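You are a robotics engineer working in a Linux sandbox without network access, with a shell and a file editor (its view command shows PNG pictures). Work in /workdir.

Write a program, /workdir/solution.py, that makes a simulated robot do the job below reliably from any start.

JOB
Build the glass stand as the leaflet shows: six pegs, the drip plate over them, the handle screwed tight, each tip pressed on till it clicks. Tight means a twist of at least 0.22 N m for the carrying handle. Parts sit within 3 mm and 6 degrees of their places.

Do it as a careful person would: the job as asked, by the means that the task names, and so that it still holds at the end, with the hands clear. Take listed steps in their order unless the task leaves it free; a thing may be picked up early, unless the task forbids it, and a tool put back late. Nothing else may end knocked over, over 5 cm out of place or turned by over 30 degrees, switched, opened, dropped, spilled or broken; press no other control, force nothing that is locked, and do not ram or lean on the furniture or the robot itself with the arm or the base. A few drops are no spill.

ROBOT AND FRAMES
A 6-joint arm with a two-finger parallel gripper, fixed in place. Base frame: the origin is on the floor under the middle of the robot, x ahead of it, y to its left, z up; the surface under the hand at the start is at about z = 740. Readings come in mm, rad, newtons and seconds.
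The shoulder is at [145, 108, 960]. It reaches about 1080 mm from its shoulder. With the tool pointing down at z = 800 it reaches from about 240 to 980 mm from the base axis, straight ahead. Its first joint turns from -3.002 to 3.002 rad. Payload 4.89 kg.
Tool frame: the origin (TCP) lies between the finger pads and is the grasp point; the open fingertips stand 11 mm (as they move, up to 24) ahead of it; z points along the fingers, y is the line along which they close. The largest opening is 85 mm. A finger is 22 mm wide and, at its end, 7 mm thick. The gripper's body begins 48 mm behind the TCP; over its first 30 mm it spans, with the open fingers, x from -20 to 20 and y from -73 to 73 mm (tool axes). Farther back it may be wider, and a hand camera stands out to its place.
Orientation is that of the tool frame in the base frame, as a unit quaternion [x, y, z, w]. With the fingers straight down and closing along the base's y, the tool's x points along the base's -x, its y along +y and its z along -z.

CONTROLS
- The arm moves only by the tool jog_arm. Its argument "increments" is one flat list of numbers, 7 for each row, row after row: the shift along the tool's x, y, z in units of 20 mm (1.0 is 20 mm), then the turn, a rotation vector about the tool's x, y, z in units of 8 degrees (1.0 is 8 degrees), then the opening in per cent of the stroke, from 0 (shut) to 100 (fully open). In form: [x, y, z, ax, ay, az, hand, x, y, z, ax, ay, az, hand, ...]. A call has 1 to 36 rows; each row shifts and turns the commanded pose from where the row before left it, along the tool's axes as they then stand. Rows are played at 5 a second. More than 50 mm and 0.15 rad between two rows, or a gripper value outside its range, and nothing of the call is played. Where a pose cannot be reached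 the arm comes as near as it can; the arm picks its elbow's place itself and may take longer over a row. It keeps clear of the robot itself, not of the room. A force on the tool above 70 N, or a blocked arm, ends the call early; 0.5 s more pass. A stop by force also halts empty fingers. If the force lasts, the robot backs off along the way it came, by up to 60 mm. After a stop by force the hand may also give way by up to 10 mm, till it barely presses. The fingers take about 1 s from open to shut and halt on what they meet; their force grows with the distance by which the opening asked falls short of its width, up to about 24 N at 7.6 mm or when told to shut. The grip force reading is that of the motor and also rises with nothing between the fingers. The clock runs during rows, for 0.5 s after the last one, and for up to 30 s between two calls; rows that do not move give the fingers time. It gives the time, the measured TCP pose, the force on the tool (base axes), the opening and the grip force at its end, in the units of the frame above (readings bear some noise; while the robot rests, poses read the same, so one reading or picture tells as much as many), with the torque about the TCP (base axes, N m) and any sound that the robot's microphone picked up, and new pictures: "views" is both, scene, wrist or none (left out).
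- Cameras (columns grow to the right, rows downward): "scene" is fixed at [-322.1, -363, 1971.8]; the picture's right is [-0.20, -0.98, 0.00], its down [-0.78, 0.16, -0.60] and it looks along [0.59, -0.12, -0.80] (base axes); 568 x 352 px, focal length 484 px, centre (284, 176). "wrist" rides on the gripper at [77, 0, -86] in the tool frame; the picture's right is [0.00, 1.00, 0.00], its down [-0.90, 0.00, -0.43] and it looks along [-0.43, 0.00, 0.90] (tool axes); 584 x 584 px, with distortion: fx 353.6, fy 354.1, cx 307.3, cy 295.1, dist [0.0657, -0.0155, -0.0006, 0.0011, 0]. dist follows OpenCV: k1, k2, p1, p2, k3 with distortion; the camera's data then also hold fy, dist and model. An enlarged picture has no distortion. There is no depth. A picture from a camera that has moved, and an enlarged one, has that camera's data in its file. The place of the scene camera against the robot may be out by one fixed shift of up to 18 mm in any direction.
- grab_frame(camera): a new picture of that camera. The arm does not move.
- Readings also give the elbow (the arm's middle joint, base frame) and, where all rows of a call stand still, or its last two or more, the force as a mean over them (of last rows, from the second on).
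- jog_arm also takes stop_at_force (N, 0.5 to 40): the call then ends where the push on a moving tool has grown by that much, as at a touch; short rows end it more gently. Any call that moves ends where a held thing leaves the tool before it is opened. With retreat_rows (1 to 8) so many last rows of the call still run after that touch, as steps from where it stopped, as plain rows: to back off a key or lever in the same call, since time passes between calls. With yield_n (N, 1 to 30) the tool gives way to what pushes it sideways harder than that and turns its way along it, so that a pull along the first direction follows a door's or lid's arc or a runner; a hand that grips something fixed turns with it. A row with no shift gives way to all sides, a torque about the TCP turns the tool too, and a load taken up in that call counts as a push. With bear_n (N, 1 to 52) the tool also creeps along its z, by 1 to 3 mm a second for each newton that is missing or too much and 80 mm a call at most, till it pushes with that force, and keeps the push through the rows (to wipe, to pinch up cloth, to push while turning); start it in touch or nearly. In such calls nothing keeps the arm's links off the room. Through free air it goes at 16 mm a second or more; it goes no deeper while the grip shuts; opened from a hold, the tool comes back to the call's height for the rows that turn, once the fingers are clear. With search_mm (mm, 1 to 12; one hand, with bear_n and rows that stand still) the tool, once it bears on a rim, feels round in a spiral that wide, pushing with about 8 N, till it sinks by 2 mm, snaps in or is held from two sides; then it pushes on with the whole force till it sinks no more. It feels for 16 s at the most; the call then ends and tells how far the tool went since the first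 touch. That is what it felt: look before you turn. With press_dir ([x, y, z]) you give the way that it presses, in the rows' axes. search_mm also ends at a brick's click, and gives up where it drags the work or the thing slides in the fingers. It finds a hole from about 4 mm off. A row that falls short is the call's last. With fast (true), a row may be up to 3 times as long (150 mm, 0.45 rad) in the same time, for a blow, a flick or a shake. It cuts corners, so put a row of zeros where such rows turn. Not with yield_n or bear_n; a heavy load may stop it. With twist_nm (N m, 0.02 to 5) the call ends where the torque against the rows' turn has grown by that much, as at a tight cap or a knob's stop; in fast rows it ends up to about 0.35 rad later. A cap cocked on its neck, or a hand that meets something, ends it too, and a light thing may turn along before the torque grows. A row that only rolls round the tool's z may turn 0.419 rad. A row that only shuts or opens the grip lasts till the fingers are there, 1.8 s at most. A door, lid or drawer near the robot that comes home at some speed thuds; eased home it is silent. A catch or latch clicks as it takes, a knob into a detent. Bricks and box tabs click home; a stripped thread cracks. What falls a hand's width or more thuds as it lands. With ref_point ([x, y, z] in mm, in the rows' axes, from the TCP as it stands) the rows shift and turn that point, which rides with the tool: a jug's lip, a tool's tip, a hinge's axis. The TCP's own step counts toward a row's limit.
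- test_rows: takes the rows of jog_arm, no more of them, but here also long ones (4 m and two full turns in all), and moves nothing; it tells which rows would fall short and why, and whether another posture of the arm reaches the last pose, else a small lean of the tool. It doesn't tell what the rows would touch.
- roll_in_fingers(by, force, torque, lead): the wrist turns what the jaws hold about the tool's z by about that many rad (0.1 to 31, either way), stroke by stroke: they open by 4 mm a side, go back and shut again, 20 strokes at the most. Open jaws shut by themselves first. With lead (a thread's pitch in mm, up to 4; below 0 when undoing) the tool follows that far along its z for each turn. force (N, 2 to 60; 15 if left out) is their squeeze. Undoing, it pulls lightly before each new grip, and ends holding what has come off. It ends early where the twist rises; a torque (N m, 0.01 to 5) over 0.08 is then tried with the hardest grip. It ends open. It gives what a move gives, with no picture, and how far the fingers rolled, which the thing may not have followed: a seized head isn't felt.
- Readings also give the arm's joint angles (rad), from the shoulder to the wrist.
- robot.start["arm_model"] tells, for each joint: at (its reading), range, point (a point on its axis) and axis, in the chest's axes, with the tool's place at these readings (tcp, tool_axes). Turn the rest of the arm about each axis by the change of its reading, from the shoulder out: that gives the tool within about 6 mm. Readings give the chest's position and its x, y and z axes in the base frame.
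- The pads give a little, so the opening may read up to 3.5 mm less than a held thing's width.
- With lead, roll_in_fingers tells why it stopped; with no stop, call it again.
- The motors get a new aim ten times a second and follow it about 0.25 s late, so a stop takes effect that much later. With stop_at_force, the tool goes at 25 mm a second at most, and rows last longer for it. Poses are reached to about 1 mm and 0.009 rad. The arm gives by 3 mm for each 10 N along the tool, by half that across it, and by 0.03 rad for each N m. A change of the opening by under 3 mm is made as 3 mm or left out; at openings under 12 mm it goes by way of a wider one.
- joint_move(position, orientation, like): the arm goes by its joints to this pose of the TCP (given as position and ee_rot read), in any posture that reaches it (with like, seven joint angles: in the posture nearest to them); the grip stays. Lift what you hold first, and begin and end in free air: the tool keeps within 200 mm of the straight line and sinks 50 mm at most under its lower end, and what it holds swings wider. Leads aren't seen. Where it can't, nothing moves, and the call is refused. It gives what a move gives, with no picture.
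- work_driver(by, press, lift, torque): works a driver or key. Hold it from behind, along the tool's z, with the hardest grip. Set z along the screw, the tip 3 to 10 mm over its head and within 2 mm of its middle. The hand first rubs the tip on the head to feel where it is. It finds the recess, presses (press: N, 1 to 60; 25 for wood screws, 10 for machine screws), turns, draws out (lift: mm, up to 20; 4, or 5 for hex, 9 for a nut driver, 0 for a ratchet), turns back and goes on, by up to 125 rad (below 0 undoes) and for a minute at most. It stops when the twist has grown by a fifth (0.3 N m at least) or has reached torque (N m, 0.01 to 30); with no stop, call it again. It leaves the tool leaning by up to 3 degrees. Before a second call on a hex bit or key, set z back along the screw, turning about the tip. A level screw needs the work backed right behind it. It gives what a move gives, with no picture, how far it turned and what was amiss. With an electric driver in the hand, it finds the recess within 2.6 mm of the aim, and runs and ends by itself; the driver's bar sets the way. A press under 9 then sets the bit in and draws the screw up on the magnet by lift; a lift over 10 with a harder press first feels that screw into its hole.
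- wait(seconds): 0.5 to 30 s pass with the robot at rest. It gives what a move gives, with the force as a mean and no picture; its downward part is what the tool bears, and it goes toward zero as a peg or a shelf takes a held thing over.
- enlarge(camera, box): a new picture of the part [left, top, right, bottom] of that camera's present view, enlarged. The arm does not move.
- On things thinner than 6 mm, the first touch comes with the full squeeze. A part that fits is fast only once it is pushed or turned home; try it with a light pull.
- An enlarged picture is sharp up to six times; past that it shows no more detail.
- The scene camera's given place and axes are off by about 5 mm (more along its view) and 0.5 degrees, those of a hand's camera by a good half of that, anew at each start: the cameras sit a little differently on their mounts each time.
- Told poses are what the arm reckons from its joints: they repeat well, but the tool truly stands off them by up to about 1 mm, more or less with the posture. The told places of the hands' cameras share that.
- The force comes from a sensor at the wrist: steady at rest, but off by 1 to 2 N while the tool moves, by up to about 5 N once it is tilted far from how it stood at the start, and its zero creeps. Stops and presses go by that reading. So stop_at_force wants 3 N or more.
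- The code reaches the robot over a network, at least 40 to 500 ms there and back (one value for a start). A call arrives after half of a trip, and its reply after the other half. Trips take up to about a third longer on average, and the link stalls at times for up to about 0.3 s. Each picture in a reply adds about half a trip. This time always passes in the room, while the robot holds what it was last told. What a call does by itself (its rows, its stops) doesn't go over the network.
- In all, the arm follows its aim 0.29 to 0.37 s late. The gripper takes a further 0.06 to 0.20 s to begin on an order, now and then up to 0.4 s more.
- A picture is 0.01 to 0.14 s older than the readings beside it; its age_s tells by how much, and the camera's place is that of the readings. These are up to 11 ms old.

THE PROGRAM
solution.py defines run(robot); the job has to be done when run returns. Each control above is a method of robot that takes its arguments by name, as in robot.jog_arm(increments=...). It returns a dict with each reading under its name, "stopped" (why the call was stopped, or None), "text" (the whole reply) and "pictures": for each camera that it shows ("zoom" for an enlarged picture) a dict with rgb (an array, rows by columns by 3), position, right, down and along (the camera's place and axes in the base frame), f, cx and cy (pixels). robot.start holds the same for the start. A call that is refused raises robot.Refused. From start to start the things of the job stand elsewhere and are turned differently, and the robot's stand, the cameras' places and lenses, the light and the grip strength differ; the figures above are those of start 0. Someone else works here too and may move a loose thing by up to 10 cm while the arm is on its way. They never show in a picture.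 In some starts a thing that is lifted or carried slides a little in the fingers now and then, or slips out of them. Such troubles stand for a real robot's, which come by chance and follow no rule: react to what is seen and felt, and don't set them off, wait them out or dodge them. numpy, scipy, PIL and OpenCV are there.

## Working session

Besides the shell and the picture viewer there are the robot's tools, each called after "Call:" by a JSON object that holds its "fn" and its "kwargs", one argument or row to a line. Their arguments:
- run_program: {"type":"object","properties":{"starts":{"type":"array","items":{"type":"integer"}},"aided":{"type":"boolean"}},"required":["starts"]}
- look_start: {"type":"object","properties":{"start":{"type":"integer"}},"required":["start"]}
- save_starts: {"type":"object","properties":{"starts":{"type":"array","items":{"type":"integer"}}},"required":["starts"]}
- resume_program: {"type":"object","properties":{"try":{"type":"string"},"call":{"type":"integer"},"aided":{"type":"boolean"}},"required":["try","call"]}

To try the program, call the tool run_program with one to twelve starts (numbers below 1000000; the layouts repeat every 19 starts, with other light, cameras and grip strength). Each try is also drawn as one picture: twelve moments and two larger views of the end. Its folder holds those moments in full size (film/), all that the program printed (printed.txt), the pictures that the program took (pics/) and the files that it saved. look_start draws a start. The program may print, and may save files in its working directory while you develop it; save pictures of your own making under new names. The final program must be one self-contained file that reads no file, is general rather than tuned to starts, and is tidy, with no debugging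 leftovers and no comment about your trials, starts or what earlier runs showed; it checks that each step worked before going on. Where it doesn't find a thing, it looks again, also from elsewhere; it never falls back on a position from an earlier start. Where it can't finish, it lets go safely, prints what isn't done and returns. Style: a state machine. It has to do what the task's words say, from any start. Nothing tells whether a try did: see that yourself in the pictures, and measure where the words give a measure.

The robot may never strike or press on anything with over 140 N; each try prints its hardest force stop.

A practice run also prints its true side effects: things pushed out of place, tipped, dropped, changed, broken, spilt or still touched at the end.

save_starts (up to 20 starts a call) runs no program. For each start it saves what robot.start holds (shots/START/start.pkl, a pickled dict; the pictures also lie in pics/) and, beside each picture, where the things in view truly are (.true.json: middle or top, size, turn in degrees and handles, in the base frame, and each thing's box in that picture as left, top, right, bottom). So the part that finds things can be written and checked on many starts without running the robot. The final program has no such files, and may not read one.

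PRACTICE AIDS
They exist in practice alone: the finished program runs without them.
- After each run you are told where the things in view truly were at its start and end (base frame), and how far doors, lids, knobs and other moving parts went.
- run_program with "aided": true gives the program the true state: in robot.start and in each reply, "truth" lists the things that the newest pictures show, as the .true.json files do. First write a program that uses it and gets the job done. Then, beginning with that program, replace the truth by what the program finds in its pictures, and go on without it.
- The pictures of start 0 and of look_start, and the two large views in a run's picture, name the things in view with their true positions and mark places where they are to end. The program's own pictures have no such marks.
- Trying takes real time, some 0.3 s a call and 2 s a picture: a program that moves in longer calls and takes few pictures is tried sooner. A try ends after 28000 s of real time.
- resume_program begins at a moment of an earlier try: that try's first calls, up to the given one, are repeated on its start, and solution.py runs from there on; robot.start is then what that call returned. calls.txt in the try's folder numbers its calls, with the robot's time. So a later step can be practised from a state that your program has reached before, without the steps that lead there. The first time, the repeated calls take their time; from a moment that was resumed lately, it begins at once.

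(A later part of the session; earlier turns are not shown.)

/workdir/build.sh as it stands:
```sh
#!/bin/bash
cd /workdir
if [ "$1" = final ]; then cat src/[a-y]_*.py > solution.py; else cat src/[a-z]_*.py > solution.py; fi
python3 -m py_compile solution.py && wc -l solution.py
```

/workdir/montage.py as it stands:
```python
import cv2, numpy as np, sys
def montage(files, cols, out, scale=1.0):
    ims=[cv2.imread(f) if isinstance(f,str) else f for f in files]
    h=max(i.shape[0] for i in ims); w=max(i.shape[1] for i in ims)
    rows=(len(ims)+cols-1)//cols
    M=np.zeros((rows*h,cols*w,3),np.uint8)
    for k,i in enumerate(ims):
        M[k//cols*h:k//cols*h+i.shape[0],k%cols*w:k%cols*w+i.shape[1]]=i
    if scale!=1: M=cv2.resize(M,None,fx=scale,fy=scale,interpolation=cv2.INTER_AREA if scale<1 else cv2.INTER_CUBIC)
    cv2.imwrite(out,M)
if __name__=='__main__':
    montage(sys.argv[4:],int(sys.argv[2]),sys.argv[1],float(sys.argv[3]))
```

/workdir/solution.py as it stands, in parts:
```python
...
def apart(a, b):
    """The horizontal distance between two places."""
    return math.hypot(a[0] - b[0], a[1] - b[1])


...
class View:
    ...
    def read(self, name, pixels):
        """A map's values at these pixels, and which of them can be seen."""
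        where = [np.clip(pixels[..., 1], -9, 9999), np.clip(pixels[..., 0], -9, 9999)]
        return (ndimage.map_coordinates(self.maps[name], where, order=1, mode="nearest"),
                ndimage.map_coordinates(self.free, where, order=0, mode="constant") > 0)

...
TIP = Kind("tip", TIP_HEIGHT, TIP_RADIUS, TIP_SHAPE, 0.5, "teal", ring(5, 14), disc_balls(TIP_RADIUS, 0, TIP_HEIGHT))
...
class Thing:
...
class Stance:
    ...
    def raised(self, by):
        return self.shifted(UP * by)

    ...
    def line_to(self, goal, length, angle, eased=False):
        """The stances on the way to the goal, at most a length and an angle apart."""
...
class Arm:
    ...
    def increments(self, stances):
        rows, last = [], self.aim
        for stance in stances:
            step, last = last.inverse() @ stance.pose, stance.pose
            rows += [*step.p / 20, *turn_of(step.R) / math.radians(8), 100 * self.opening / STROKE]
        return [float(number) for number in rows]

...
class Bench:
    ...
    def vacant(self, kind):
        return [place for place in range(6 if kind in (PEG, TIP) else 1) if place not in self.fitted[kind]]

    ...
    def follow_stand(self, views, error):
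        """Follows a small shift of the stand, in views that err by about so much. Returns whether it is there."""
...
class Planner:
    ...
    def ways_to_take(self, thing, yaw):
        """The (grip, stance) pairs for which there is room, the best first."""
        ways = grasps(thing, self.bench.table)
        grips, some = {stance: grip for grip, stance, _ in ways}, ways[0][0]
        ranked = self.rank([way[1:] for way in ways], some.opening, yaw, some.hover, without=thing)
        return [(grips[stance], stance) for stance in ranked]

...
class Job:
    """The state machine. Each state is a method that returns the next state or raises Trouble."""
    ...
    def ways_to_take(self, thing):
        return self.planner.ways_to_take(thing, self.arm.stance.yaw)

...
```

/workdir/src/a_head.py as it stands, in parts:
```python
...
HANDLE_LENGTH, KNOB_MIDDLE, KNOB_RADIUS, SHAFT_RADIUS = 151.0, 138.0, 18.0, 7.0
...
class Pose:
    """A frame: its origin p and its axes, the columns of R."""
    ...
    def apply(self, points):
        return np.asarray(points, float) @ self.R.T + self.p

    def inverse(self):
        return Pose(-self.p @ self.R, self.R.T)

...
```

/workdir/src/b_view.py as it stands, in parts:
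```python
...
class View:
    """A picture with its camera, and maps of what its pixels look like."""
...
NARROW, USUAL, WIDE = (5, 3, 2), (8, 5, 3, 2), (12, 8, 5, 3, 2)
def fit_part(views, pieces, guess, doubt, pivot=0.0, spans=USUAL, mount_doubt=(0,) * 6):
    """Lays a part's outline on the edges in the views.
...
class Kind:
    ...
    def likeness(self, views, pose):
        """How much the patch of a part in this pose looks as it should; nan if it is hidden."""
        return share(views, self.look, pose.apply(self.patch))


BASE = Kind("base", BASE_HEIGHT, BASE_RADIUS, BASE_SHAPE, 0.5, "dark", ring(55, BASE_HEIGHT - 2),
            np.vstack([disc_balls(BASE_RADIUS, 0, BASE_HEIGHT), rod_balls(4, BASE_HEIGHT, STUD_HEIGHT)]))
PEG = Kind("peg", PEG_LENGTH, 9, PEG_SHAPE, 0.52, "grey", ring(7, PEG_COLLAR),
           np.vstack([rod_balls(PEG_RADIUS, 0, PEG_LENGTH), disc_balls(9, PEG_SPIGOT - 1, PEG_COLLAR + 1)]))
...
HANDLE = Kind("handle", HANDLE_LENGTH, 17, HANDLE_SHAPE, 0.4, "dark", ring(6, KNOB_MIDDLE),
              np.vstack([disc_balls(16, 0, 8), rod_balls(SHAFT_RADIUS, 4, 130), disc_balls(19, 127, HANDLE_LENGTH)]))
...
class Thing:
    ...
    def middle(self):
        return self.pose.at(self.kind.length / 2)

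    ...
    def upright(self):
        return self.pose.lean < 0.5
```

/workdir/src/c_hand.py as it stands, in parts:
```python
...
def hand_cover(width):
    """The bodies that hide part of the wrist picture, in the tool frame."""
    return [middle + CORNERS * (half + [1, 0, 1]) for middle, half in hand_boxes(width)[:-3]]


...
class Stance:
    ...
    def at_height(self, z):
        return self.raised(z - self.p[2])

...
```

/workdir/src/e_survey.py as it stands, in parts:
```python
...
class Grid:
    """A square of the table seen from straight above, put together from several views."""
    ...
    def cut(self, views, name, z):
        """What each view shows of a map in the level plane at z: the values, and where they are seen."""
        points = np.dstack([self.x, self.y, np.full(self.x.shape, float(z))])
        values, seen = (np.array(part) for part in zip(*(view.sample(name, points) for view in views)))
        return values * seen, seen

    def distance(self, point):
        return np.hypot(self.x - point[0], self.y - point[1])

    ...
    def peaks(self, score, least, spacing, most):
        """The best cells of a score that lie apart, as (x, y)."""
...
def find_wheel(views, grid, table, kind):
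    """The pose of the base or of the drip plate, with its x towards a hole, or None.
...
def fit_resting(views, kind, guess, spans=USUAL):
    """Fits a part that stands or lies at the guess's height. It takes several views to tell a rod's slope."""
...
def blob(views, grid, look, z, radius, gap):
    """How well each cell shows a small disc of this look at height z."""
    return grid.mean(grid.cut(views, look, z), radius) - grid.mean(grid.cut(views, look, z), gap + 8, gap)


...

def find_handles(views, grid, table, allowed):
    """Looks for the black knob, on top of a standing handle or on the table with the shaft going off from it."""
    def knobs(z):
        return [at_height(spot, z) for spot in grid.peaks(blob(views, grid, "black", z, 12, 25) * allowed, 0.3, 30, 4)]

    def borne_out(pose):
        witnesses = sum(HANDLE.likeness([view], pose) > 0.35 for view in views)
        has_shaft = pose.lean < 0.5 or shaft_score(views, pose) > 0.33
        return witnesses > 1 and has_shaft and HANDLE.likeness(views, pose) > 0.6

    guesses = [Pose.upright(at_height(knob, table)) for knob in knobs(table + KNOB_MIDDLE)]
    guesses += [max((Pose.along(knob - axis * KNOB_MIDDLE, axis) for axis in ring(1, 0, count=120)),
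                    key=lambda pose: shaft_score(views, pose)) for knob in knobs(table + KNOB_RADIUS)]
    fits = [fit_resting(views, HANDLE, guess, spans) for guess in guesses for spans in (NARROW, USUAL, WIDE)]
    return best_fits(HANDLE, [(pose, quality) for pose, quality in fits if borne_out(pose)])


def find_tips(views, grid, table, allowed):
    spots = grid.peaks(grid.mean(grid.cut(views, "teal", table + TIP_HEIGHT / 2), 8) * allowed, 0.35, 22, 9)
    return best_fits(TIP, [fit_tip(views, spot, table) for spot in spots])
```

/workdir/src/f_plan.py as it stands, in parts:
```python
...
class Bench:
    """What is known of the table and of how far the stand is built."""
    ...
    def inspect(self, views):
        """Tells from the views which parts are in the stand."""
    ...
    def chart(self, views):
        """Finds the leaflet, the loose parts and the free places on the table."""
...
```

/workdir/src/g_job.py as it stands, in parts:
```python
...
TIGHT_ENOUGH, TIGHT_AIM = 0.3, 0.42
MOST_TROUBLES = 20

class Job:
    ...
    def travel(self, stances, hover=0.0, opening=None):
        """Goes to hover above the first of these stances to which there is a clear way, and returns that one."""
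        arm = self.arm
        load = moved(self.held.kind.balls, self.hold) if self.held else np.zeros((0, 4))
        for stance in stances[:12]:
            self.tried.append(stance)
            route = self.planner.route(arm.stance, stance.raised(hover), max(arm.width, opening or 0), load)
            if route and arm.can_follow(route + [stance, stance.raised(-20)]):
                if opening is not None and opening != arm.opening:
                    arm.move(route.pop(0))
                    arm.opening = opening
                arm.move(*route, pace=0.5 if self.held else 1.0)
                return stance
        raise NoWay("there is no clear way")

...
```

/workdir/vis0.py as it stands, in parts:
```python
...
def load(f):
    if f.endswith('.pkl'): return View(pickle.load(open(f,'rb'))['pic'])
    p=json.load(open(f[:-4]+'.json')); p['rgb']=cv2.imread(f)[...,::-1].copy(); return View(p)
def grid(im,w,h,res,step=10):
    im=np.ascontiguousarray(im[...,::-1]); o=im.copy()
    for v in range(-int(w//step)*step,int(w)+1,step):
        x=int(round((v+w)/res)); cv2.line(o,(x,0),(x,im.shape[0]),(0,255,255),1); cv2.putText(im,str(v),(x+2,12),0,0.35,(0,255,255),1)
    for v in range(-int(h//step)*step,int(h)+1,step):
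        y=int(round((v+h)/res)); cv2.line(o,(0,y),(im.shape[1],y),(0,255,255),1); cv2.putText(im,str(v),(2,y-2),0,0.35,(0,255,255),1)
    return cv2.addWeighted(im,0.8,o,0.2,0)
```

```bash
cd /workdir; cat > off.py <<'E'
from dev import *
def pic(d,n):
    f=f'/workdir/runs/{d}/pics/{n:03d}_wrist'; p=json.load(open(f+'.json')); p['rgb']=np.array(Image.open(f+'.png').convert('RGB')); return p
CAM=Pose(np.array([77,0,-86.]),np.array([[0,1,0],[-0.9026,0,-0.4305],[-0.4305,0,0.9026]]).T)
def ov(d,n,mount=None,w=85):
    p=pic(d,n); t=View(p).told@CAM.inverse()
    v=View(p,mount,[t.apply(b) for b in hand_cover(w)]); v.rgb=p['rgb']; v.tool=t; return v
def calib(d,ns,table):
    vs=[ov(d,n) for n in ns]
    c=vs[-1].tool.p
    b=next(x for x in (find_wheel([v],Grid(c,300,3),table,BASE) for v in vs[::-1]) if x is not None)
    pose,q=fit_part(vs,BASE.shape,b,(5,5,0,0,0,0.05),spans=WIDE,mount_doubt=(2.5,2.5,4,0.004,0.004,0.004))
    B=Bench(); B.table=table; B.base=pose
    return B,vs[0].mount,q
E
cat > t85.py <<'E'
from off import *
d='035_start254'
B,m,q=calib(d,[14,17,23,27,31],740.)
print(B.base.p,m,q)
B.fitted[PEG]=set(range(6))
_fh=find_handles
def dbg(views,grid,table,allowed):
    def knobs(z):
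        s=blob(views, grid, "black", z, 12, 25) * allowed
        ks=grid.peaks(s, 0.1, 30, 4)
        print('  knobs',z,[(k.round().tolist(),round(float(np.nanmax(s[grid.distance(k)<1])),2)) for k in ks])
        return [at_height(k,z) for k in ks]
    for k in knobs(table+KNOB_MIDDLE):
        for sp in (NARROW,USUAL,WIDE):
            pose,q=fit_resting(views,HANDLE,Pose.upright(at_height(k,table)),sp)
            print('   ',pose.p,round(q,2),'like',round(HANDLE.likeness(views,pose),2),[round(HANDLE.likeness([v],pose),2) for v in views])
    return _fh(views,grid,table,allowed)
import dev
dev.find_handles=dbg
for ns in ([245,248,251,254],[245,248,251,254,259,262,265,268],[245,248,251,254,259,262,265,268,273,276,279,285],[291,295,298,301],[291,295,298,301,305,309,312,315],[291,295,298,301,305,309,312,315,319,323,326,331]):
    vs=[ov(d,n,m) for n in ns]
    print(ns); B.inspect(vs); B.chart(vs); print([(t.kind.name,t.middle.round().tolist()) for t in B.loose])
E
python3 t85.py
```

```text
[ 528.84 -429.01  740.  ] [-1.82 -0.82  1.69  0.    0.    0.01] 0.9252823631624674
[245, 248, 251, 254]
  knobs 878.0 [([851.0, 71.0], 0.97), ([821.0, -2.0], 0.81), ([959.0, -139.0], 0.69), ([846.0, -32.0], 0.63)]
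    [854.12  65.39 740.  ] 0.35 like 1.0 [1.0, nan, nan, nan]
    [854.26  65.59 740.  ] 0.32 like 1.0 [1.0, nan, nan, nan]
    [854.12  65.37 740.  ] 0.33 like 1.0 [1.0, nan, nan, nan]
    [821.98  -3.14 740.  ] 0.25 like 0.92 [nan, 0.92, nan, nan]
    [826.77   3.43 740.  ] 0.31 like 0.86 [nan, 0.86, nan, nan]
    [821.21  11.33 740.  ] 0.27 like 0.4 [0.0, nan, nan, nan]
    [ 960.35 -137.83  740.  ] 0.26 like 0.89 [nan, 0.89, nan, nan]
    [ 960.27 -137.9   740.  ] 0.23 like 0.89 [nan, 0.89, nan, nan]
    [ 960.25 -137.94  740.  ] 0.23 like 0.89 [nan, 0.89, nan, nan]
    [851.66 -29.67 740.  ] 0.3 like 0.89 [nan, 0.89, nan, nan]
    [852.51 -29.31 740.  ] 0.36 like 0.91 [nan, 0.91, nan, nan]
    [853.56 -27.4  740.  ] 0.35 like 0.89 [nan, 0.89, nan, nan]
[('tip', [172.0, -715.0, 750.0]), ('tip', [140.0, -574.0, 750.0]), ('tip', [315.0, -403.0, 750.0]), ('tip', [370.0, -377.0, 750.0]), ('tip', [254.0, -408.0, 750.0]), ('tip', [463.0, -573.0, 750.0])]
[245, 248, 251, 254, 259, 262, 265, 268]
  knobs 878.0 [([851.0, 71.0], 0.97), ([214.0, -962.0], 0.78), ([256.0, -1002.0], 0.73), ([914.0, -459.0], 0.7)]
    [854.19  65.48 740.  ] 0.28 like 1.0 [1.0, nan, nan, nan, nan, nan, nan, nan]
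    [854.33  65.67 740.  ] 0.28 like 1.0 [1.0, nan, nan, nan, nan, nan, nan, nan]
    [854.31  65.64 740.  ] 0.27 like 1.0 [1.0, nan, nan, nan, nan, nan, nan, nan]
    [ 217.21 -963.43  740.  ] 0.21 like 0.99 [nan, nan, nan, nan, 0.99, nan, nan, nan]
    [ 217.47 -963.13  740.  ] 0.21 like 0.99 [nan, nan, nan, nan, 0.99, nan, nan, nan]
    [ 205.73 -962.74  740.  ] 0.21 like 0.94 [nan, nan, nan, nan, 0.94, nan, nan, nan]
    [  255.1  -1006.01   740.  ] 0.19 like 1.0 [nan, nan, nan, nan, 1.0, nan, nan, nan]
    [  255.47 -1006.34   740.  ] 0.21 like 1.0 [nan, nan, nan, nan, 1.0, nan, nan, nan]
    [  255.49 -1006.35   740.  ] 0.22 like 1.0 [nan, nan, nan, nan, 1.0, nan, nan, nan]
    [ 913.89 -459.4   740.  ] 0.21 like 1.0 [nan, nan, nan, nan, nan, nan, nan, 1.0]
    [ 917.59 -457.15  740.  ] 0.18 like 1.0 [nan, nan, nan, nan, nan, nan, nan, 1.0]
    [ 917.83 -457.13  740.  ] 0.2 like 1.0 [nan, nan, nan, nan, nan, nan, nan, 1.0]
[('tip', [139.0, -575.0, 750.0]), ('tip', [172.0, -715.0, 750.0]), ('tip', [315.0, -403.0, 750.0]), ('tip', [369.0, -377.0, 750.0]), ('tip', [253.0, -408.0, 750.0]), ('tip', [461.0, -574.0, 750.0])]
[245, 248, 251, 254, 259, 262, 265, 268, 273, 276, 279, 285]
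  knobs 878.0 [([851.0, 71.0], 0.97), ([214.0, -962.0], 0.78), ([256.0, -1002.0], 0.73), ([914.0, -459.0], 0.7)]
    [854.17  65.46 740.  ] 0.25 like 1.0 [1.0, nan, nan, nan, nan, nan, nan, nan, nan, nan, nan, nan]
    [854.12  65.37 740.  ] 0.26 like 1.0 [1.0, nan, nan, nan, nan, nan, nan, nan, nan, nan, nan, nan]
    [854.17  65.43 740.  ] 0.27 like 1.0 [1.0, nan, nan, nan, nan, nan, nan, nan, nan, nan, nan, nan]
    [ 216.22 -964.93  740.  ] 0.26 like 0.98 [nan, nan, nan, nan, 0.98, nan, nan, nan, nan, nan, nan, nan]
    [ 214.28 -967.14  740.  ] 0.23 like 0.96 [nan, nan, nan, nan, 0.96, nan, nan, nan, nan, nan, nan, nan]
    [ 211.7  -969.99  740.  ] 0.3 like 0.98 [nan, nan, nan, nan, 0.98, nan, nan, nan, nan, nan, nan, nan]
    [  256.81 -1005.36   740.  ] 0.24 like 1.0 [nan, nan, nan, nan, 1.0, nan, nan, nan, nan, nan, nan, nan]
    [  255.6 -1006.    740. ] 0.25 like 1.0 [nan, nan, nan, nan, 1.0, nan, nan, nan, nan, nan, nan, nan]
    [  255.07 -1006.31   740.  ] 0.27 like 1.0 [nan, nan, nan, nan, 1.0, nan, nan, nan, nan, nan, nan, nan]
    [ 913.89 -459.4   740.  ] 0.21 like 1.0 [nan, nan, nan, nan, nan, nan, nan, 1.0, nan, nan, nan, nan]
    [ 917.59 -457.15  740.  ] 0.18 like 1.0 [nan, nan, nan, nan, nan, nan, nan, 1.0, nan, nan, nan, nan]
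    [ 917.83 -457.13  740.  ] 0.2 like 1.0 [nan, nan, nan, nan, nan, nan, nan, 1.0, nan, nan, nan, nan]
[('tip', [139.0, -575.0, 750.0]), ('tip', [172.0, -715.0, 750.0]), ('tip', [315.0, -403.0, 750.0]), ('tip', [370.0, -377.0, 750.0]), ('tip', [253.0, -408.0, 750.0]), ('tip', [462.0, -574.0, 750.0])]
[291, 295, 298, 301]
  knobs 878.0 [([849.0, 73.0], 0.94), ([819.0, -2.0], 0.86), ([956.0, -134.0], 0.75), ([851.0, -37.0], 0.65)]
    [853.8   65.42 740.  ] 0.29 like 1.0 [1.0, nan, nan, nan]
    [853.79  65.44 740.  ] 0.3 like 1.0 [1.0, nan, nan, nan]
    [853.75  65.37 740.  ] 0.29 like 1.0 [1.0, nan, nan, nan]
    [826.01   1.73 740.  ] 0.31 like 0.96 [nan, 0.96, nan, nan]
    [825.05   2.93 740.  ] 0.3 like 0.98 [nan, 0.98, nan, nan]
    [821.02   4.93 740.  ] 0.25 like 0.98 [nan, 0.98, nan, nan]
    [ 961.47 -136.69  740.  ] 0.26 like 0.97 [nan, 0.97, nan, nan]
    [ 960.64 -138.14  740.  ] 0.27 like 0.98 [nan, 0.98, nan, nan]
    [ 960.77 -138.13  740.  ] 0.26 like 0.98 [nan, 0.98, nan, nan]
    [854.39 -32.19 740.  ] 0.42 like 0.9 [nan, 0.9, nan, nan]
    [854.26 -32.14 740.  ] 0.4 like 0.91 [nan, 0.91, nan, nan]
    [854.26 -32.12 740.  ] 0.39 like 0.91 [nan, 0.91, nan, nan]
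[('tip', [172.0, -715.0, 750.0]), ('tip', [140.0, -574.0, 750.0]), ('tip', [315.0, -403.0, 750.0]), ('tip', [253.0, -408.0, 750.0]), ('tip', [370.0, -377.0, 750.0]), ('tip', [463.0, -573.0, 750.0])]
[291, 295, 298, 301, 305, 309, 312, 315]
  knobs 878.0 [([849.0, 71.0], 0.97), ([214.0, -962.0], 0.8), ([256.0, -1002.0], 0.72), ([914.0, -459.0], 0.7)]
    [853.66  65.24 740.  ] 0.27 like 1.0 [1.0, nan, nan, nan, nan, nan, nan, nan]
    [852.83  64.02 740.  ] 0.24 like 1.0 [1.0, nan, nan, nan, nan, nan, nan, nan]
    [852.7   63.86 740.  ] 0.23 like 1.0 [1.0, nan, nan, nan, nan, nan, nan, nan]
    [ 215.79 -961.67  740.  ] 0.2 like 0.97 [nan, nan, nan, nan, 0.97, nan, nan, nan]
    [ 210.31 -962.78  740.  ] 0.24 like 0.99 [nan, nan, nan, nan, 0.99, nan, nan, nan]
    [ 205.51 -966.68  740.  ] 0.19 like 0.96 [nan, nan, nan, nan, 0.96, nan, nan, nan]
    [  256.35 -1003.69   740.  ] 0.19 like 1.0 [nan, nan, nan, nan, 1.0, nan, nan, nan]
    [  258.35 -1001.83   740.  ] 0.22 like 1.0 [nan, nan, nan, nan, 1.0, nan, nan, nan]
    [  258.29 -1001.79   740.  ] 0.21 like 1.0 [nan, nan, nan, nan, 1.0, nan, nan, nan]
    [ 912.91 -461.38  740.  ] 0.17 like 1.0 [nan, nan, nan, nan, nan, nan, nan, 1.0]
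    [ 911.71 -461.1   740.  ] 0.16 like 1.0 [nan, nan, nan, nan, nan, nan, nan, 1.0]
    [ 915.72 -458.4   740.  ] 0.2 like 1.0 [nan, nan, nan, nan, nan, nan, nan, 1.0]
[('tip', [139.0, -575.0, 750.0]), ('tip', [172.0, -715.0, 750.0]), ('tip', [315.0, -403.0, 750.0]), ('tip', [369.0, -377.0, 750.0]), ('tip', [253.0, -408.0, 750.0]), ('tip', [461.0, -574.0, 750.0])]
[291, 295, 298, 301, 305, 309, 312, 315, 319, 323, 326, 331]
  knobs 878.0 [([851.0, 71.0], 0.97), ([214.0, -962.0], 0.8), ([256.0, -1002.0], 0.72), ([914.0, -459.0], 0.7)]
    [854.07  65.84 740.  ] 0.24 like 1.0 [1.0, nan, nan, nan, nan, nan, nan, nan, nan, nan, nan, nan]
    [853.71  65.3  740.  ] 0.24 like 1.0 [1.0, nan, nan, nan, nan, nan, nan, nan, nan, nan, nan, nan]
    [853.72  65.33 740.  ] 0.23 like 1.0 [1.0, nan, nan, nan, nan, nan, nan, nan, nan, nan, nan, nan]
    [ 216.06 -963.69  740.  ] 0.25 like 0.99 [nan, nan, nan, nan, 0.99, nan, nan, nan, nan, nan, nan, nan]
    [ 216.88 -964.09  740.  ] 0.25 like 1.0 [nan, nan, nan, nan, 1.0, nan, nan, nan, nan, nan, nan, nan]
    [ 212.32 -968.43  740.  ] 0.23 like 0.98 [nan, nan, nan, nan, 0.98, nan, nan, nan, nan, nan, nan, nan]
    [  257.37 -1002.51   740.  ] 0.24 like 1.0 [nan, nan, nan, nan, 1.0, nan, nan, nan, nan, nan, nan, nan]
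    [  258.6  -1001.83   740.  ] 0.24 like 1.0 [nan, nan, nan, nan, 1.0, nan, nan, nan, nan, nan, nan, nan]
    [  258.45 -1001.95   740.  ] 0.23 like 1.0 [nan, nan, nan, nan, 1.0, nan, nan, nan, nan, nan, nan, nan]
    [ 912.91 -461.38  740.  ] 0.17 like 1.0 [nan, nan, nan, nan, nan, nan, nan, 1.0, nan, nan, nan, nan]
    [ 911.71 -461.1   740.  ] 0.16 like 1.0 [nan, nan, nan, nan, nan, nan, nan, 1.0, nan, nan, nan, nan]
    [ 915.72 -458.4   740.  ] 0.2 like 1.0 [nan, nan, nan, nan, nan, nan, nan, 1.0, nan, nan, nan, nan]
[('tip', [139.0, -575.0, 750.0]), ('tip', [172.0, -715.0, 750.0]), ('tip', [315.0, -403.0, 750.0]), ('tip', [253.0, -408.0, 750.0]), ('tip', [370.0, -377.0, 750.0]), ('tip', [462.0, -574.0, 750.0])]
```

```bash
cd /workdir; cat > t86.py <<'E'
from off import *
import dev
d='035_start254'
B,m,q=calib(d,[14,17,23,27,31],740.)
B.fitted[PEG]=set(range(6))
_fh=find_handles
def dbg(views,grid,table,allowed):
    z=table+KNOB_MIDDLE
    black,seen=grid.cut(views,'black',z)
    s=blob(views, grid, "black", z, 12, 25) * allowed*((black>0.35).sum(0)>1)
    ks=grid.peaks(s, 0.1, 30, 4)
    print('  knobs',z,[(k.round().tolist(),round(float(np.nanmax(s[grid.distance(k)<1])),2)) for k in ks])
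    for k in ks[:2]:
        for sp in (NARROW,USUAL,WIDE):
            pose,q=fit_resting(views,HANDLE,Pose.upright(at_height(k,table)),sp)
            print('   ',pose.p,round(q,2),'like',round(HANDLE.likeness(views,pose),2),[round(HANDLE.likeness([v],pose),2) for v in views])
    return _fh(views,grid,table,allowed)
dev.find_handles=dbg
for ns in ([245,248,251,254],[245,248,251,254,259,262,265,268,273,276,279,285],[291,295,298,301]):
    vs=[ov(d,n,m) for n in ns]
    print(ns); B.inspect(vs); B.chart(vs)
dev.find_handles=_fh
d='035_start255'
B,m,q=calib(d,[12,15,20,24,28],740.)
print(B.base.p,m,q)
B.fitted[PEG]=set(range(6))
for ns in ([294,298,301,304],[408,411,415,418],[436,439,442,445],[464,467,470,473],[464,467,470,473,477,480,483,486,491,494,497,504]):
    vs=[ov(d,n,m) for n in ns]
    print(ns); B.inspect(vs); B.chart(vs); print([(t.kind.name,t.middle.round().tolist(),round(t.pose.lean,1),round(np.linalg.norm(t.middle[:2]))) for t in B.loose])
E
python3 t86.py; sed -n '400,520p' runs/035_start255/calls.txt | awk '{printf "%s:%s:%s ",$1,$2,substr($4,1,4)}'; cat runs/035_start255/pics/517_wrist.json
```

```text
[245, 248, 251, 254]
  knobs 878.0 [([599.0, -187.0], 0.58), ([859.0, -47.0], 0.42), ([471.0, -114.0], 0.23), ([406.0, -269.0], 0.23)]
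    [ 601.6  -181.74  740.  ] 0.93 like 0.82 [1.0, 0.6, 0.87, nan]
    [ 601.59 -181.74  740.  ] 0.93 like 0.82 [1.0, 0.6, 0.87, nan]
    [ 601.59 -181.74  740.  ] 0.93 like 0.82 [1.0, 0.6, 0.87, nan]
    [857.7  -43.41 740.  ] 0.27 like 0.86 [0.68, 0.91, nan, nan]
    [858.95 -42.13 740.  ] 0.31 like 0.86 [nan, 0.9, nan, nan]
    [859.43 -41.52 740.  ] 0.3 like 0.87 [nan, 0.9, nan, nan]
[245, 248, 251, 254, 259, 262, 265, 268, 273, 276, 279, 285]
  knobs 878.0 [([601.0, -187.0], 0.61), ([46.0, -579.0], 0.3), ([324.0, -359.0], 0.26), ([859.0, -47.0], 0.26)]
    [ 601.68 -181.86  740.  ] 0.91 like 0.81 [1.0, 0.6, 0.87, nan, nan, nan, 0.34, 0.99, nan, 1.0, 0.85, nan]
    [ 601.68 -181.86  740.  ] 0.91 like 0.81 [1.0, 0.6, 0.87, nan, nan, nan, 0.34, 0.99, nan, 1.0, 0.85, nan]
    [ 601.68 -181.86  740.  ] 0.91 like 0.81 [1.0, 0.6, 0.87, nan, nan, nan, 0.34, 0.99, nan, 1.0, 0.85, nan]
    [  41.57 -577.2   740.  ] 0.26 like 0.64 [nan, nan, nan, 1.0, 1.0, nan, nan, nan, nan, nan, nan, 0.0]
    [  40.62 -576.96  740.  ] 0.24 like 0.64 [nan, nan, nan, 1.0, 1.0, nan, nan, nan, nan, nan, nan, 0.0]
    [  38.07 -574.91  740.  ] 0.25 like 0.65 [nan, nan, nan, 1.0, 1.0, nan, nan, nan, nan, nan, nan, 0.0]
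[291, 295, 298, 301]
  knobs 878.0 [([596.0, -184.0], 0.6), ([859.0, -47.0], 0.41), ([404.0, -269.0], 0.24), ([471.0, -114.0], 0.23)]
    [ 601.76 -181.41  740.  ] 0.92 like 0.83 [1.0, 0.6, 0.88, nan]
    [ 601.77 -181.4   740.  ] 0.92 like 0.82 [1.0, 0.6, 0.88, nan]
    [ 601.77 -181.4   740.  ] 0.92 like 0.82 [1.0, 0.6, 0.88, nan]
    [858.46 -42.72 740.  ] 0.33 like 0.77 [0.35, 0.9, nan, nan]
    [858.74 -42.61 740.  ] 0.35 like 0.77 [0.34, 0.91, nan, nan]
    [859.21 -41.75 740.  ] 0.4 like 0.81 [nan, 0.9, nan, nan]
[ 459.03 -358.88  740.  ] [-0.39 -0.82 -5.75  0.    0.    0.  ] 0.9235395189003437
[294, 298, 301, 304]
[('tip', [341.0, -683.0, 750.0], 0.0, 763), ('tip', [71.0, -588.0, 750.0], 0.0, 593), ('tip', [334.0, -445.0, 750.0], 0.0, 556), ('tip', [293.0, -402.0, 750.0], 0.0, 498), ('tip', [300.0, -287.0, 750.0], 0.0, 416), ('tip', [264.0, -336.0, 750.0], 0.0, 427)]
[408, 411, 415, 418]
[('tip', [7.0, -534.0, 750.0], 0.0, 534)]
[436, 439, 442, 445]
[('tip', [7.0, -534.0, 750.0], 0.0, 534)]
[464, 467, 470, 473]
[('tip', [7.0, -534.0, 750.0], 0.0, 534)]
[464, 467, 470, 473, 477, 480, 483, 486, 491, 494, 497, 504]
[('tip', [7.0, -534.0, 750.0], 0.0, 534)]
400:806.2:test 401:806.5:test 402:806.7:test 403:807.0:test 404:807.3:test 405:807.5:test 406:807.8:test 407:808.1:test 408:808.4:test 409:808.6:test 410:808.9:test 411:809.2:test 412:810.5:jog_ 413:810.8:test 414:812.9:jog_ 415:813.2:test 416:818.9:jog_ 417:819.1:grab 418:819.5:test 419:822.9:jog_ 420:823.1:grab 421:823.5:test 422:826.9:jog_ 423:827.1:grab 424:827.5:test 425:830.9:jog_ 426:831.1:grab 427:832.0:test 428:840.1:jog_ 429:841.7:jog_ 430:841.9:grab 431:842.4:test 432:845.9:jog_ 433:846.1:grab 434:846.6:test 435:850.1:jog_ 436:850.3:grab 437:850.8:test 438:854.3:jog_ 439:854.5:grab 440:855.9:test 441:864.0:jog_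 442:866.3:jog_ 443:866.5:grab 444:867.0:test 445:870.5:jog_ 446:870.7:grab 447:871.2:test 448:874.9:jog_ 449:875.1:grab 450:875.5:test 451:875.8:test 452:876.1:test 453:876.4:test 454:876.6:test 455:880.8:jog_ 456:881.0:grab 457:882.9:test 458:883.2:test 459:883.5:test 460:883.7:test 461:884.0:test 462:884.3:test 463:884.6:test 464:884.8:test 465:885.1:test 466:885.4:test 467:886.7:jog_ 468:890.2:jog_ 469:890.5:grab 470:892.0:jog_ 471:893.3:jog_ 472:896.0:jog_ 473:897.9:jog_ 474:898.2:test 475:906.3:jog_ 476:909.6:jog_ 477:909.9:grab 478:912.0:jog_ 479:913.3:jog_ 480:914.6:jog_ 481:916.8:jog_ 482:919.3:jog_ 483:920.6:jog_ 484:922.3:jog_ 485:922.6:test 486:924.1:jog_ 487:932.4:jog_ 488:937.3:jog_ 489:937.6:grab 490:938.0:test 491:941.3:jog_ 492:941.6:grab 493:942.0:test 494:945.3:jog_ 495:945.5:grab 496:946.0:test 497:949.3:jog_ 498:949.5:grab 499:951.5:jog_ 500:951.7:test 501:953.9:jog_ {"position": [-46.4, -533.6, 918.4], "right": [0.0054, 1.0, 0.0037], "down": [0.971, -0.0062, 0.239], "along": [0.239, 0.0022, -0.971], "f": 353.6, "cx": 307.3, "cy": 295.1, "fy": 354.1, "dist": [0.0657, -0.0155, -0.0006, 0.0011, 0], "model": "radial", "age_s": 0.038}
```

```bash
cd /workdir; cat exp.sh; echo ---; cat exp1.py; echo ---; sed -n '366,402p' runs/035_start255/calls.txt | awk '{printf "%s:%s:%s ",$1,$2,substr($4,1,4)}'; echo; cat runs/035_start255/pics/418_wrist.json
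```

```text
#!/bin/bash
cd /workdir; ./build.sh; python3 - "$1" <<'P'
import sys
s=open('solution.py').read().replace('#EXP',sys.argv[1]); open('solution.py','w').write(s)
P
---
_lah = Job.look_at_hold; SEEN = {}
def lah(self):
    view, slide = _lah(self)
    name = self.held.kind.name
    if SEEN.get('last') is not self.held: SEEN['last'] = self.held; SEEN[name] = SEEN.get(name, 0) + 1; SEEN['n'] = 0
    SEEN['n'] += 1
    key = (name, SEEN[name]); h = self.hold
    if STATE[0] == 'set_down': return view, slide
    if key == ('peg', 1) and SEEN['n'] == 1: self.hold = Pose(h.p + [-3.5, 0, 7], turn([0, -0.025, 0]) @ h.R); log('TEST corrupt', key)
    if key == ('peg', 2) and SEEN['n'] <= 2: self.hold = Pose(h.p + [4, 0, 0], h.R); log('TEST corrupt', key)
    if key == ('peg', 3) and SEEN['n'] == 1: log('TEST trouble'); raise Trouble('test')
    if key == ('peg', 5) and SEEN['n'] == 1: log('TEST trouble'); raise Trouble('test')
    if key == ('peg', 5) and SEEN['n'] == 2: self.hold = Pose(h.p + [3, 2, 0], h.R); log('TEST corrupt', key)
    if name == 'drip plate' and SEEN['n'] <= 2: self.hold = Pose(h.p + [3, 3, 0], h.R); log('TEST corrupt', key)
    if name == 'handle' and SEEN['n'] <= 2: self.hold = Pose(h.p + [3.5, 0, 0], h.R); log('TEST corrupt', key)
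    if key == ('tip', 1) and SEEN['n'] <= 2: self.hold = Pose(h.p + [4, 0, 0], h.R); log('TEST corrupt', key)
    if key == ('tip', 2) and SEEN['n'] == 1: log('TEST trouble'); raise Trouble('test')
    return view, slide
Job.look_at_hold = lah
---
366:770.9:grab 367:771.3:test 368:774.6:jog_ 369:774.9:grab 370:775.3:test 371:778.6:jog_ 372:778.9:grab 373:780.1:test 374:780.4:test 375:780.6:test 376:780.9:test 377:781.2:test 378:781.4:test 379:781.7:test 380:782.0:test 381:782.2:test 382:782.5:test 383:782.8:test 384:783.1:test 385:784.4:jog_ 386:784.6:test 387:786.8:jog_ 388:787.1:test 389:792.8:jog_ 390:793.0:grab 391:793.4:test 392:796.8:jog_ 393:797.0:grab 394:797.4:test 395:800.8:jog_ 396:801.0:grab 397:801.4:test 398:804.7:jog_ 399:805.0:grab 400:806.2:test 401:806.5:test 402:806.7:test 
{"position": [94.8, -550.3, 1186.3], "right": [-0.3042, 0.9526, 0.0033], "down": [0.8616, 0.2736, 0.4274], "along": [0.4063, 0.1329, -0.904], "f": 353.6, "cx": 307.3, "cy": 295.1, "fy": 354.1, "dist": [0.0657, -0.0155, -0.0006, 0.0011, 0], "model": "radial", "age_s": 0.032}
```

```bash
cd /workdir; cp solution.py old/solution_final1.py; cat src/[a-y]_*.py > solution.py; cat >> solution.py <<'E'


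def run(robot):
    np.set_printoptions(suppress=True, precision=2, linewidth=200)
    print(robot.start.keys())
    job = Job(robot); b = job.bench; arm = job.arm
    b.base = Pose.upright(np.array([459., -359, 740]), 0)
    tip = Thing(TIP, Pose.upright(np.array([7., -534, 740])))
    b.loose = [tip]
    print(arm.stance, arm.reply["joint angles"])
    ways = job.ways_to_take(tip)
    print(len(ways))
    for grip, stance in ways[:45]:
        route = job.planner.route(arm.stance, stance.raised(grip.hover), 85, np.zeros((0, 4)))
        if not route:
            print(stance.angles, 'no route'); continue
        goals = route + [stance, stance.raised(-20)]
        stances = [s for a, c in zip([arm.stance] + goals, goals) for s in a.line_to(c, 160, 0.6)]
        text = robot.test_rows(increments=arm.increments(stances[:36]))["text"]
        print(stance.angles, len(stances), text[:420].replace('\n', ' | '))
E
```

```text
(no output)
```

Call:
{"fn": "resume_program", "kwargs": {
  "try": "035_start255",
  "call": 372
}}

```text
start 255: the program ran to its end; ended at 792 s after 45 calls; force stops 0; side effects: none; picture: runs/036_start255/film.png
truly, at the start (base frame, mm): chrome peg middle [328.0, -518.0, 813.0], turned -135.0 degrees; chrome peg middle [292.0, -554.0, 813.0], turned -135.0 degrees; chrome peg middle [257.0, -589.0, 813.0], turned -135.0 degrees; chrome peg middle [363.0, -554.0, 813.0], turned -135.0 degrees; chrome peg middle [328.0, -589.0, 813.0], turned -135.0 degrees; chrome peg middle [292.0, -624.0, 813.0], turned -135.0 degrees; drip plate middle [610.0, -76.0, 752.0], turned -155.0 degrees; carrying handle middle [371.0, -207.0, 758.0], turned -1.0 degrees; peg tip middle [70.0, -588.0, 750.0], turned 72.0 degrees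; peg tip middle [340.0, -683.0, 750.0], turned -137.0 degrees; peg tip middle [300.0, -288.0, 750.0], turned 171.0 degrees; peg tip middle [333.0, -446.0, 750.0], turned -72.0 degrees; peg tip middle [264.0, -336.0, 750.0], turned 29.0 degrees; peg tip middle [293.0, -402.0, 750.0], turned 53.0 degrees; glass stand base middle [458.0, -359.0, 771.0], turned -135.0 degrees
truly, at the end (base frame, mm): chrome peg middle [522.0, -296.0, 813.0], turned -135.0 degrees; chrome peg middle [545.0, -382.0, 813.0], turned -135.0 degrees; chrome peg middle [481.0, -446.0, 813.0], turned -135.0 degrees; chrome peg middle [435.0, -272.0, 813.0], turned -135.0 degrees; chrome peg middle [371.0, -336.0, 813.0], turned -149.0 degrees; chrome peg middle [394.0, -423.0, 813.0], turned -134.0 degrees; drip plate middle [457.0, -359.0, 778.0], turned -135.0 degrees; carrying handle middle [458.0, -359.0, 865.0], turned 83.0 degrees; peg tip middle [7.0, -534.0, 750.0], turned 71.0 degrees; peg tip middle [435.0, -272.0, 878.0], turned 55.0 degrees; peg tip middle [522.0, -296.0, 878.0], turned -68.0 degrees; peg tip middle [545.0, -382.0, 878.0], turned -147.0 degrees; peg tip middle [394.0, -423.0, 878.0], turned -155.0 degrees; peg tip middle [481.0, -446.0, 878.0], turned -7.0 degrees
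ch
[ 0.79 -0.2   0.  ] 7 would fall short: row 4, 5, 6, 7 (row 4: the arm would meet the robot's body; short by 66.0 mm and 0.105 rad; another posture of the arm reaches the last pose)
[-0.26  0.2   0.  ] 7 every row is in reach
[-0.26 -0.2   0.  ] 7 would fall short: row 4, 5, 6, 7 (row 4: the arm would meet the robot's body; short by 62.0 mm and 0.122 rad; no clear posture reaches the last pose from here; it does with the tool turned by [0.07, 0.244, 0.0] rad about the base axes)
[-0.52  0.2   0.  ] 7 every row is in reach
[-0.52 -0.2   0.  ] 7 would fall short: row 4, 5, 6, 7 (row 4: the arm would meet the robot's body; short by 56.0 mm and 0.14 rad; no clear posture reaches the last pose from here; it does with the tool turned by [-0.07, 0.244, -0.035] rad about the base axes)
[-0.79  0.2   0.  ] 7 every row is in reach
[-0.79 -0.2   0.  ] 7 would fall short: row 4, 5, 6, 7 (row 4: the arm would meet the robot's body; short by 48.0 mm and 0.157 rad; no clear posture reaches the last pose from here; it does with the tool turned by [0.0, 0.262, -0.035] rad about the base axes)
[-1.05  0.2   0.  ] 7 every row is in reach
[-1.05 -0.2   0.  ] 7 would fall short: row 4, 5, 6, 7 (row 4: the arm would meet the robot's body; short by 41.0 mm and 0.175 rad; no clear posture reaches the last pose from here; it does with the tool turned by [-0.122, 0.227, -0.052] rad about the base axes)
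[-1.31  0.2   0.  ] 7 every row is in reach
[-1.31 -0.2   0.  ] 7 would fall short: row 4, 5, 6, 7 (row 4: the arm would meet the robot's body; short by 33.0 mm and 0.175 rad; no clear posture reaches the last pose from here; it does with the tool turned by [-0.07, 0.244, -0.052] rad about the base axes)
[-1.57  0.2   0.  ] 8 every row is in reach
[-1.57 -0.2   0.  ] 8 would fall short: row 5, 6, 7, 8 (row 5: the arm would meet the robot's body; short by 25.0 mm and 0.157 rad; no clear posture reaches the last pose from here; it does with the tool turned by [0.0, 0.262, -0.052] rad about the base axes)
[-1.83  0.2   0.  ] 8 every row is in reach
[-1.83 -0.2   0.  ] 8 would fall short: row 5, 6, 7, 8 (row 5: the arm would meet the robot's body; short by 15.0 mm and 0.105 rad; no clear posture reaches the last pose from here; it does with the tool turned by [0.07, 0.244, -0.052] rad about the base axes)
[-2.09  0.2   0.  ] 9 would fall short: row 6, 7, 8, 9 (row 6: the arm would meet the robot's body; short by 32.0 mm and 0.227 rad; another posture of the arm reaches the last pose)
```

```bash
cd /workdir; cp old/solution_final1.py solution.py
python3 - <<'E'
f='src/e_survey.py'; s=open(f).read()
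old='''    def knobs(z):
        return [at_height(spot, z) for spot in grid.peaks(blob(views, grid, "black", z, 12, 25) * allowed, 0.3, 30, 4)]
'''
new='''    def knobs(z):
        seen_twice = (grid.cut(views, "black", z)[0] > 0.35).sum(0) > 1
        score = blob(views, grid, "black", z, 12, 25) * (allowed & seen_twice)
        return [at_height(spot, z) for spot in grid.peaks(score, 0.3, 30, 5)]
'''
assert old in s; open(f,'w').write(s.replace(old,new))
f='src/g_job.py'; s=open(f).read()
old='for stance in stances[:12]:'; new='for stance in stances[:MOST_STANCES]:'
assert old in s; s=s.replace(old,new)
old='MOST_TROUBLES = 20'; new='MOST_STANCES, MOST_TROUBLES = 48, 20'
assert old in s; s=s.replace(old,new); open(f,'w').write(s)
E
cat > t87.py <<'E'
from off import *
import dev, multiprocessing as mp
cv2.setNumThreads(1)
src=open('/workdir/old/src_final1/e_survey.py').read()
i=src.index('def find_handles'); j=src.index('def find_tips')
exec(src[i:j].replace('def find_handles','def old_handles'),dev.__dict__)
new_handles=dev.find_handles
def one(d):
    fs=sorted(glob.glob(f'/workdir/runs/{d}/pics/*_wrist.json')); fs=[f for f in fs if not os.path.basename(f).startswith('000')]
    ns=[int(os.path.basename(f).split('_')[0]) for f in fs]; zs=[json.load(open(f))['position'][2] for f in fs]
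    order=np.argsort(ns); ns=[ns[k] for k in order]; zs=[zs[k] for k in order]
    groups=[];cur=[]
    for n,z in zip(ns,zs):
        if z>1170: cur.append(n)
        else:
            if len(cur)>=4: groups.append(cur)
            cur=[]
    k=ns.index(groups[0][0]); out=[]
    try: B,m,q=calib(d,ns[k-5:k],740.)
    except StopIteration: return d+' no calib'
    def both(views,grid,table,allowed):
        a=dev.old_handles(views,grid,table,allowed); b=new_handles(views,grid,table,allowed)
        same=len(a)>0 and len(b)>0 and apart(a[0].middle,b[0].middle)<3
        out.append(f'ok{len(a)}{len(b)}' if same else f'DIFF old{[t.middle.round().tolist() for t in a]} new{[t.middle.round().tolist() for t in b]}')
        return b
    dev.find_handles=both
    for g in groups:
        for sub in ([g[:4]]+([g[:12]] if len(g)>=12 else [])):
            vs=[ov(d,n,m) for n in sub]; B.follow_stand(vs,3); B.inspect(vs)
            if B.vacant(HANDLE): B.chart(vs)
    return f'{d} q{q:.2f} {out}'
ds=[os.path.basename(x) for x in sorted(glob.glob('/workdir/runs/03[1-5]_start*'))]
with mp.Pool(min(8,os.cpu_count())) as p:
    for r in p.imap(one,ds): print(r,flush=True)
E
nproc; OMP_NUM_THREADS=1 timeout 560 python3 t87.py
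```

```text
2
031_start194 q0.93 ['ok11', 'ok11', 'ok11']
031_start205 q0.92 ['ok11', 'ok11', 'ok11']
031_start206 q0.92 ['ok11', 'ok11', 'ok11']
031_start207 q0.92 ['ok11', 'ok11', 'ok11']
031_start208 q0.95 ['ok11', 'ok11', 'ok11', 'ok11', 'ok11']
031_start209 q0.93 ['ok11', 'ok11', 'ok11']
031_start210 q0.91 ['ok11', 'ok11', 'ok11']
031_start211 q0.93 ['ok11', 'ok11', 'ok11']
031_start212 q0.94 ['ok11', 'ok11', 'ok11']
031_start213 q0.94 ['ok11', 'ok11', 'ok11']
031_start214 q0.93 ['ok11', 'ok11', 'ok11']
031_start215 q0.92 ['ok11', 'ok11', 'ok11']
032_start216 q0.94 ['ok12', 'ok11', 'ok11']
032_start217 q0.93 ['ok11', 'ok11', 'ok11']
032_start218 q0.93 ['ok11', 'ok11', 'ok11']
032_start219 q0.94 ['ok11', 'ok11', 'ok11']
032_start220 q0.92 ['ok11', 'ok11', 'ok11']
032_start221 q0.94 ['ok11', 'ok11', 'ok11']
032_start222 q0.91 ['ok11', 'ok12', 'ok11']
032_start223 q0.92 ['ok11', 'ok11', 'ok11']
032_start224 q0.94 ['ok11', 'ok11', 'ok11']
032_start225 q0.92 ['ok11', 'ok11', 'ok11']
032_start226 q0.92 ['ok11', 'ok11', 'ok11']
032_start227 q0.94 ['ok11', 'ok11', 'ok11']
033_start228 q0.94 ['ok11', 'ok11', 'ok11']
033_start229 q0.94 ['ok11', 'ok11', 'ok11']
033_start230 q0.94 ['ok11', 'ok11', 'ok11']
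033_start231 q0.93 ['ok11', 'ok11', 'ok11']
033_start232 q0.95 ['ok11', 'ok11', 'ok11']
033_start233 q0.95 ['ok11', 'ok11', 'ok11']
033_start234 q0.93 ['ok11', 'ok11', 'ok11']
033_start235 q0.91 ['ok11', 'ok11', 'ok11']
033_start236 q0.93 ['ok11', 'ok11', 'ok11']
033_start237 q0.93 ['ok11', 'ok11', 'ok11']
033_start238 q0.92 ['ok11', 'ok11', 'ok11']
033_start239 q0.93 ['ok11', 'ok11', 'ok11']
034_start240 q0.93 ['ok11', 'ok11', 'ok11']
034_start241 q0.93 ['ok11', 'ok11', 'ok11']
034_start242 q0.91 ['ok11', 'ok11', 'ok11']
034_start243 q0.95 ['ok11', 'ok11', 'ok11']
034_start244 q0.94 ['ok11', 'ok11', 'ok11']
034_start245 q0.92 ['ok11', 'ok11', 'ok11']
034_start246 q0.95 ['ok11', 'ok11', 'ok11']
034_start247 q0.95 ['ok11', 'ok11', 'ok11']
034_start248 q0.93 ['ok11', 'ok11', 'ok11']
034_start249 q0.91 ['ok11', 'ok11', 'ok11']
034_start250 q0.90 ['ok11', 'ok11', 'ok11', 'ok11', 'ok11']
034_start251 q0.93 ['ok11', 'ok11', 'ok11']
035_start252 q0.94 ['ok11', 'ok11', 'ok11']
035_start253 q0.94 ['ok11', 'ok11', 'ok11']
035_start254 q0.93 ['ok11', 'ok11', 'ok11', 'DIFF old[] new[[602.0, -182.0, 816.0]]', 'DIFF old[] new[[602.0, -182.0, 816.0]]']
035_start255 q0.92 ['ok11', 'ok11', 'ok11']
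035_start256 q0.94 ['ok11', 'ok11', 'ok11']
035_start257 q0.92 ['ok11', 'ok11', 'ok11']
035_start258 q0.93 ['ok11', 'ok11', 'ok11']
035_start259 q0.93 ['ok11', 'ok11', 'ok11', 'ok11']
035_start260 q0.93 ['ok11', 'ok11', 'ok11']
035_start261 q0.95 ['ok11', 'ok11', 'ok11']
```

```bash
cd /workdir; sed -e "s/^ds=.*/ds=['032_start216','032_start222']/" -e "s/^new_handles=dev.find_handles/new_handles=dev.find_handles\n_bf=dev.best_fits\ndef bf(kind,fits):\n    if kind is HANDLE: print([(p.at(75).round().tolist(),round(p.lean,1),round(q,2)) for p,q in fits])\n    return _bf(kind,fits)\ndev.best_fits=bf/" -e "s/mp.Pool(min(8,os.cpu_count()))/mp.Pool(1)/" t87.py > t88.py; OMP_NUM_THREADS=1 python3 -u t88.py; ./build.sh final; diff old/solution_final1.py solution.py; awk 'length>120' solution.py | wc -l
```

```text
[([411.0, -243.0, 755.0], 1.5, 0.58), ([411.0, -243.0, 755.0], 1.5, 0.61), ([411.0, -243.0, 755.0], 1.5, 0.61)]
[([411.0, -243.0, 755.0], 1.5, 0.58), ([411.0, -243.0, 755.0], 1.5, 0.61), ([411.0, -243.0, 755.0], 1.5, 0.61), ([1181.0, -36.0, 757.0], 1.5, 0.44), ([1181.0, -36.0, 757.0], 1.5, 0.42), ([1181.0, -36.0, 757.0], 1.5, 0.44)]
[([411.0, -243.0, 755.0], 1.5, 0.61), ([409.0, -244.0, 752.0], 1.5, 0.71), ([409.0, -244.0, 752.0], 1.5, 0.73)]
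[([463.0, -526.0, 815.0], 0.0, 0.25), ([463.0, -526.0, 815.0], 0.0, 0.24), ([463.0, -526.0, 815.0], 0.0, 0.24), ([409.0, -266.0, 815.0], 0.0, 0.2), ([361.0, -307.0, 815.0], 0.0, 0.16), ([361.0, -307.0, 815.0], 0.0, 0.15), ([366.0, -313.0, 815.0], 0.0, 0.13), ([411.0, -243.0, 755.0], 1.5, 0.61), ([409.0, -244.0, 752.0], 1.5, 0.71), ([409.0, -244.0, 752.0], 1.5, 0.73)]
[([412.0, -243.0, 756.0], 1.5, 0.63), ([412.0, -243.0, 756.0], 1.5, 0.63), ([412.0, -243.0, 756.0], 1.5, 0.64)]
[([403.0, -270.0, 815.0], 0.0, 0.19), ([401.0, -274.0, 815.0], 0.0, 0.23), ([407.0, -276.0, 815.0], 0.0, 0.2), ([361.0, -308.0, 815.0], 0.0, 0.16), ([366.0, -311.0, 815.0], 0.0, 0.12), ([366.0, -311.0, 815.0], 0.0, 0.13), ([412.0, -243.0, 756.0], 1.5, 0.63), ([412.0, -243.0, 756.0], 1.5, 0.63), ([412.0, -243.0, 756.0], 1.5, 0.64), ([1136.0, -60.0, 760.0], 1.6, 0.31), ([1136.0, -61.0, 760.0], 1.6, 0.28)]
032_start216 q0.94 ['ok12', 'ok11', 'ok11']
[([564.0, -240.0, 815.0], 0.0, 0.93), ([564.0, -240.0, 815.0], 0.0, 0.93), ([564.0, -240.0, 815.0], 0.0, 0.93)]
[([564.0, -240.0, 815.0], 0.0, 0.93), ([564.0, -240.0, 815.0], 0.0, 0.93), ([564.0, -240.0, 815.0], 0.0, 0.93)]
[([564.0, -240.0, 815.0], 0.0, 0.92), ([564.0, -240.0, 815.0], 0.0, 0.92), ([564.0, -240.0, 815.0], 0.0, 0.92)]
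[([564.0, -240.0, 815.0], 0.0, 0.92), ([564.0, -240.0, 815.0], 0.0, 0.92), ([564.0, -240.0, 815.0], 0.0, 0.92), ([436.0, -493.0, 815.0], 0.0, 0.2), ([436.0, -489.0, 815.0], 0.0, 0.23), ([430.0, -489.0, 815.0], 0.0, 0.27), ([1152.0, -2.0, 757.0], 1.5, 0.41)]
[([564.0, -239.0, 815.0], 0.0, 0.91), ([564.0, -239.0, 815.0], 0.0, 0.91), ([564.0, -239.0, 815.0], 0.0, 0.91)]
[([564.0, -239.0, 815.0], 0.0, 0.91), ([564.0, -239.0, 815.0], 0.0, 0.91), ([564.0, -239.0, 815.0], 0.0, 0.91)]
032_start222 q0.91 ['ok11', 'ok12', 'ok11']
1695 solution.py
828c828,830
<         return [at_height(spot, z) for spot in grid.peaks(blob(views, grid, "black", z, 12, 25) * allowed, 0.3, 30, 4)]
---
>         seen_twice = (grid.cut(views, "black", z)[0] > 0.35).sum(0) > 1
>         score = blob(views, grid, "black", z, 12, 25) * (allowed & seen_twice)
>         return [at_height(spot, z) for spot in grid.peaks(score, 0.3, 30, 5)]
1237c1239
< MOST_TROUBLES = 20
---
> MOST_STANCES, MOST_TROUBLES = 48, 20
1290c1292
<         for stance in stances[:12]:
---
>         for stance in stances[:MOST_STANCES]:
0
```

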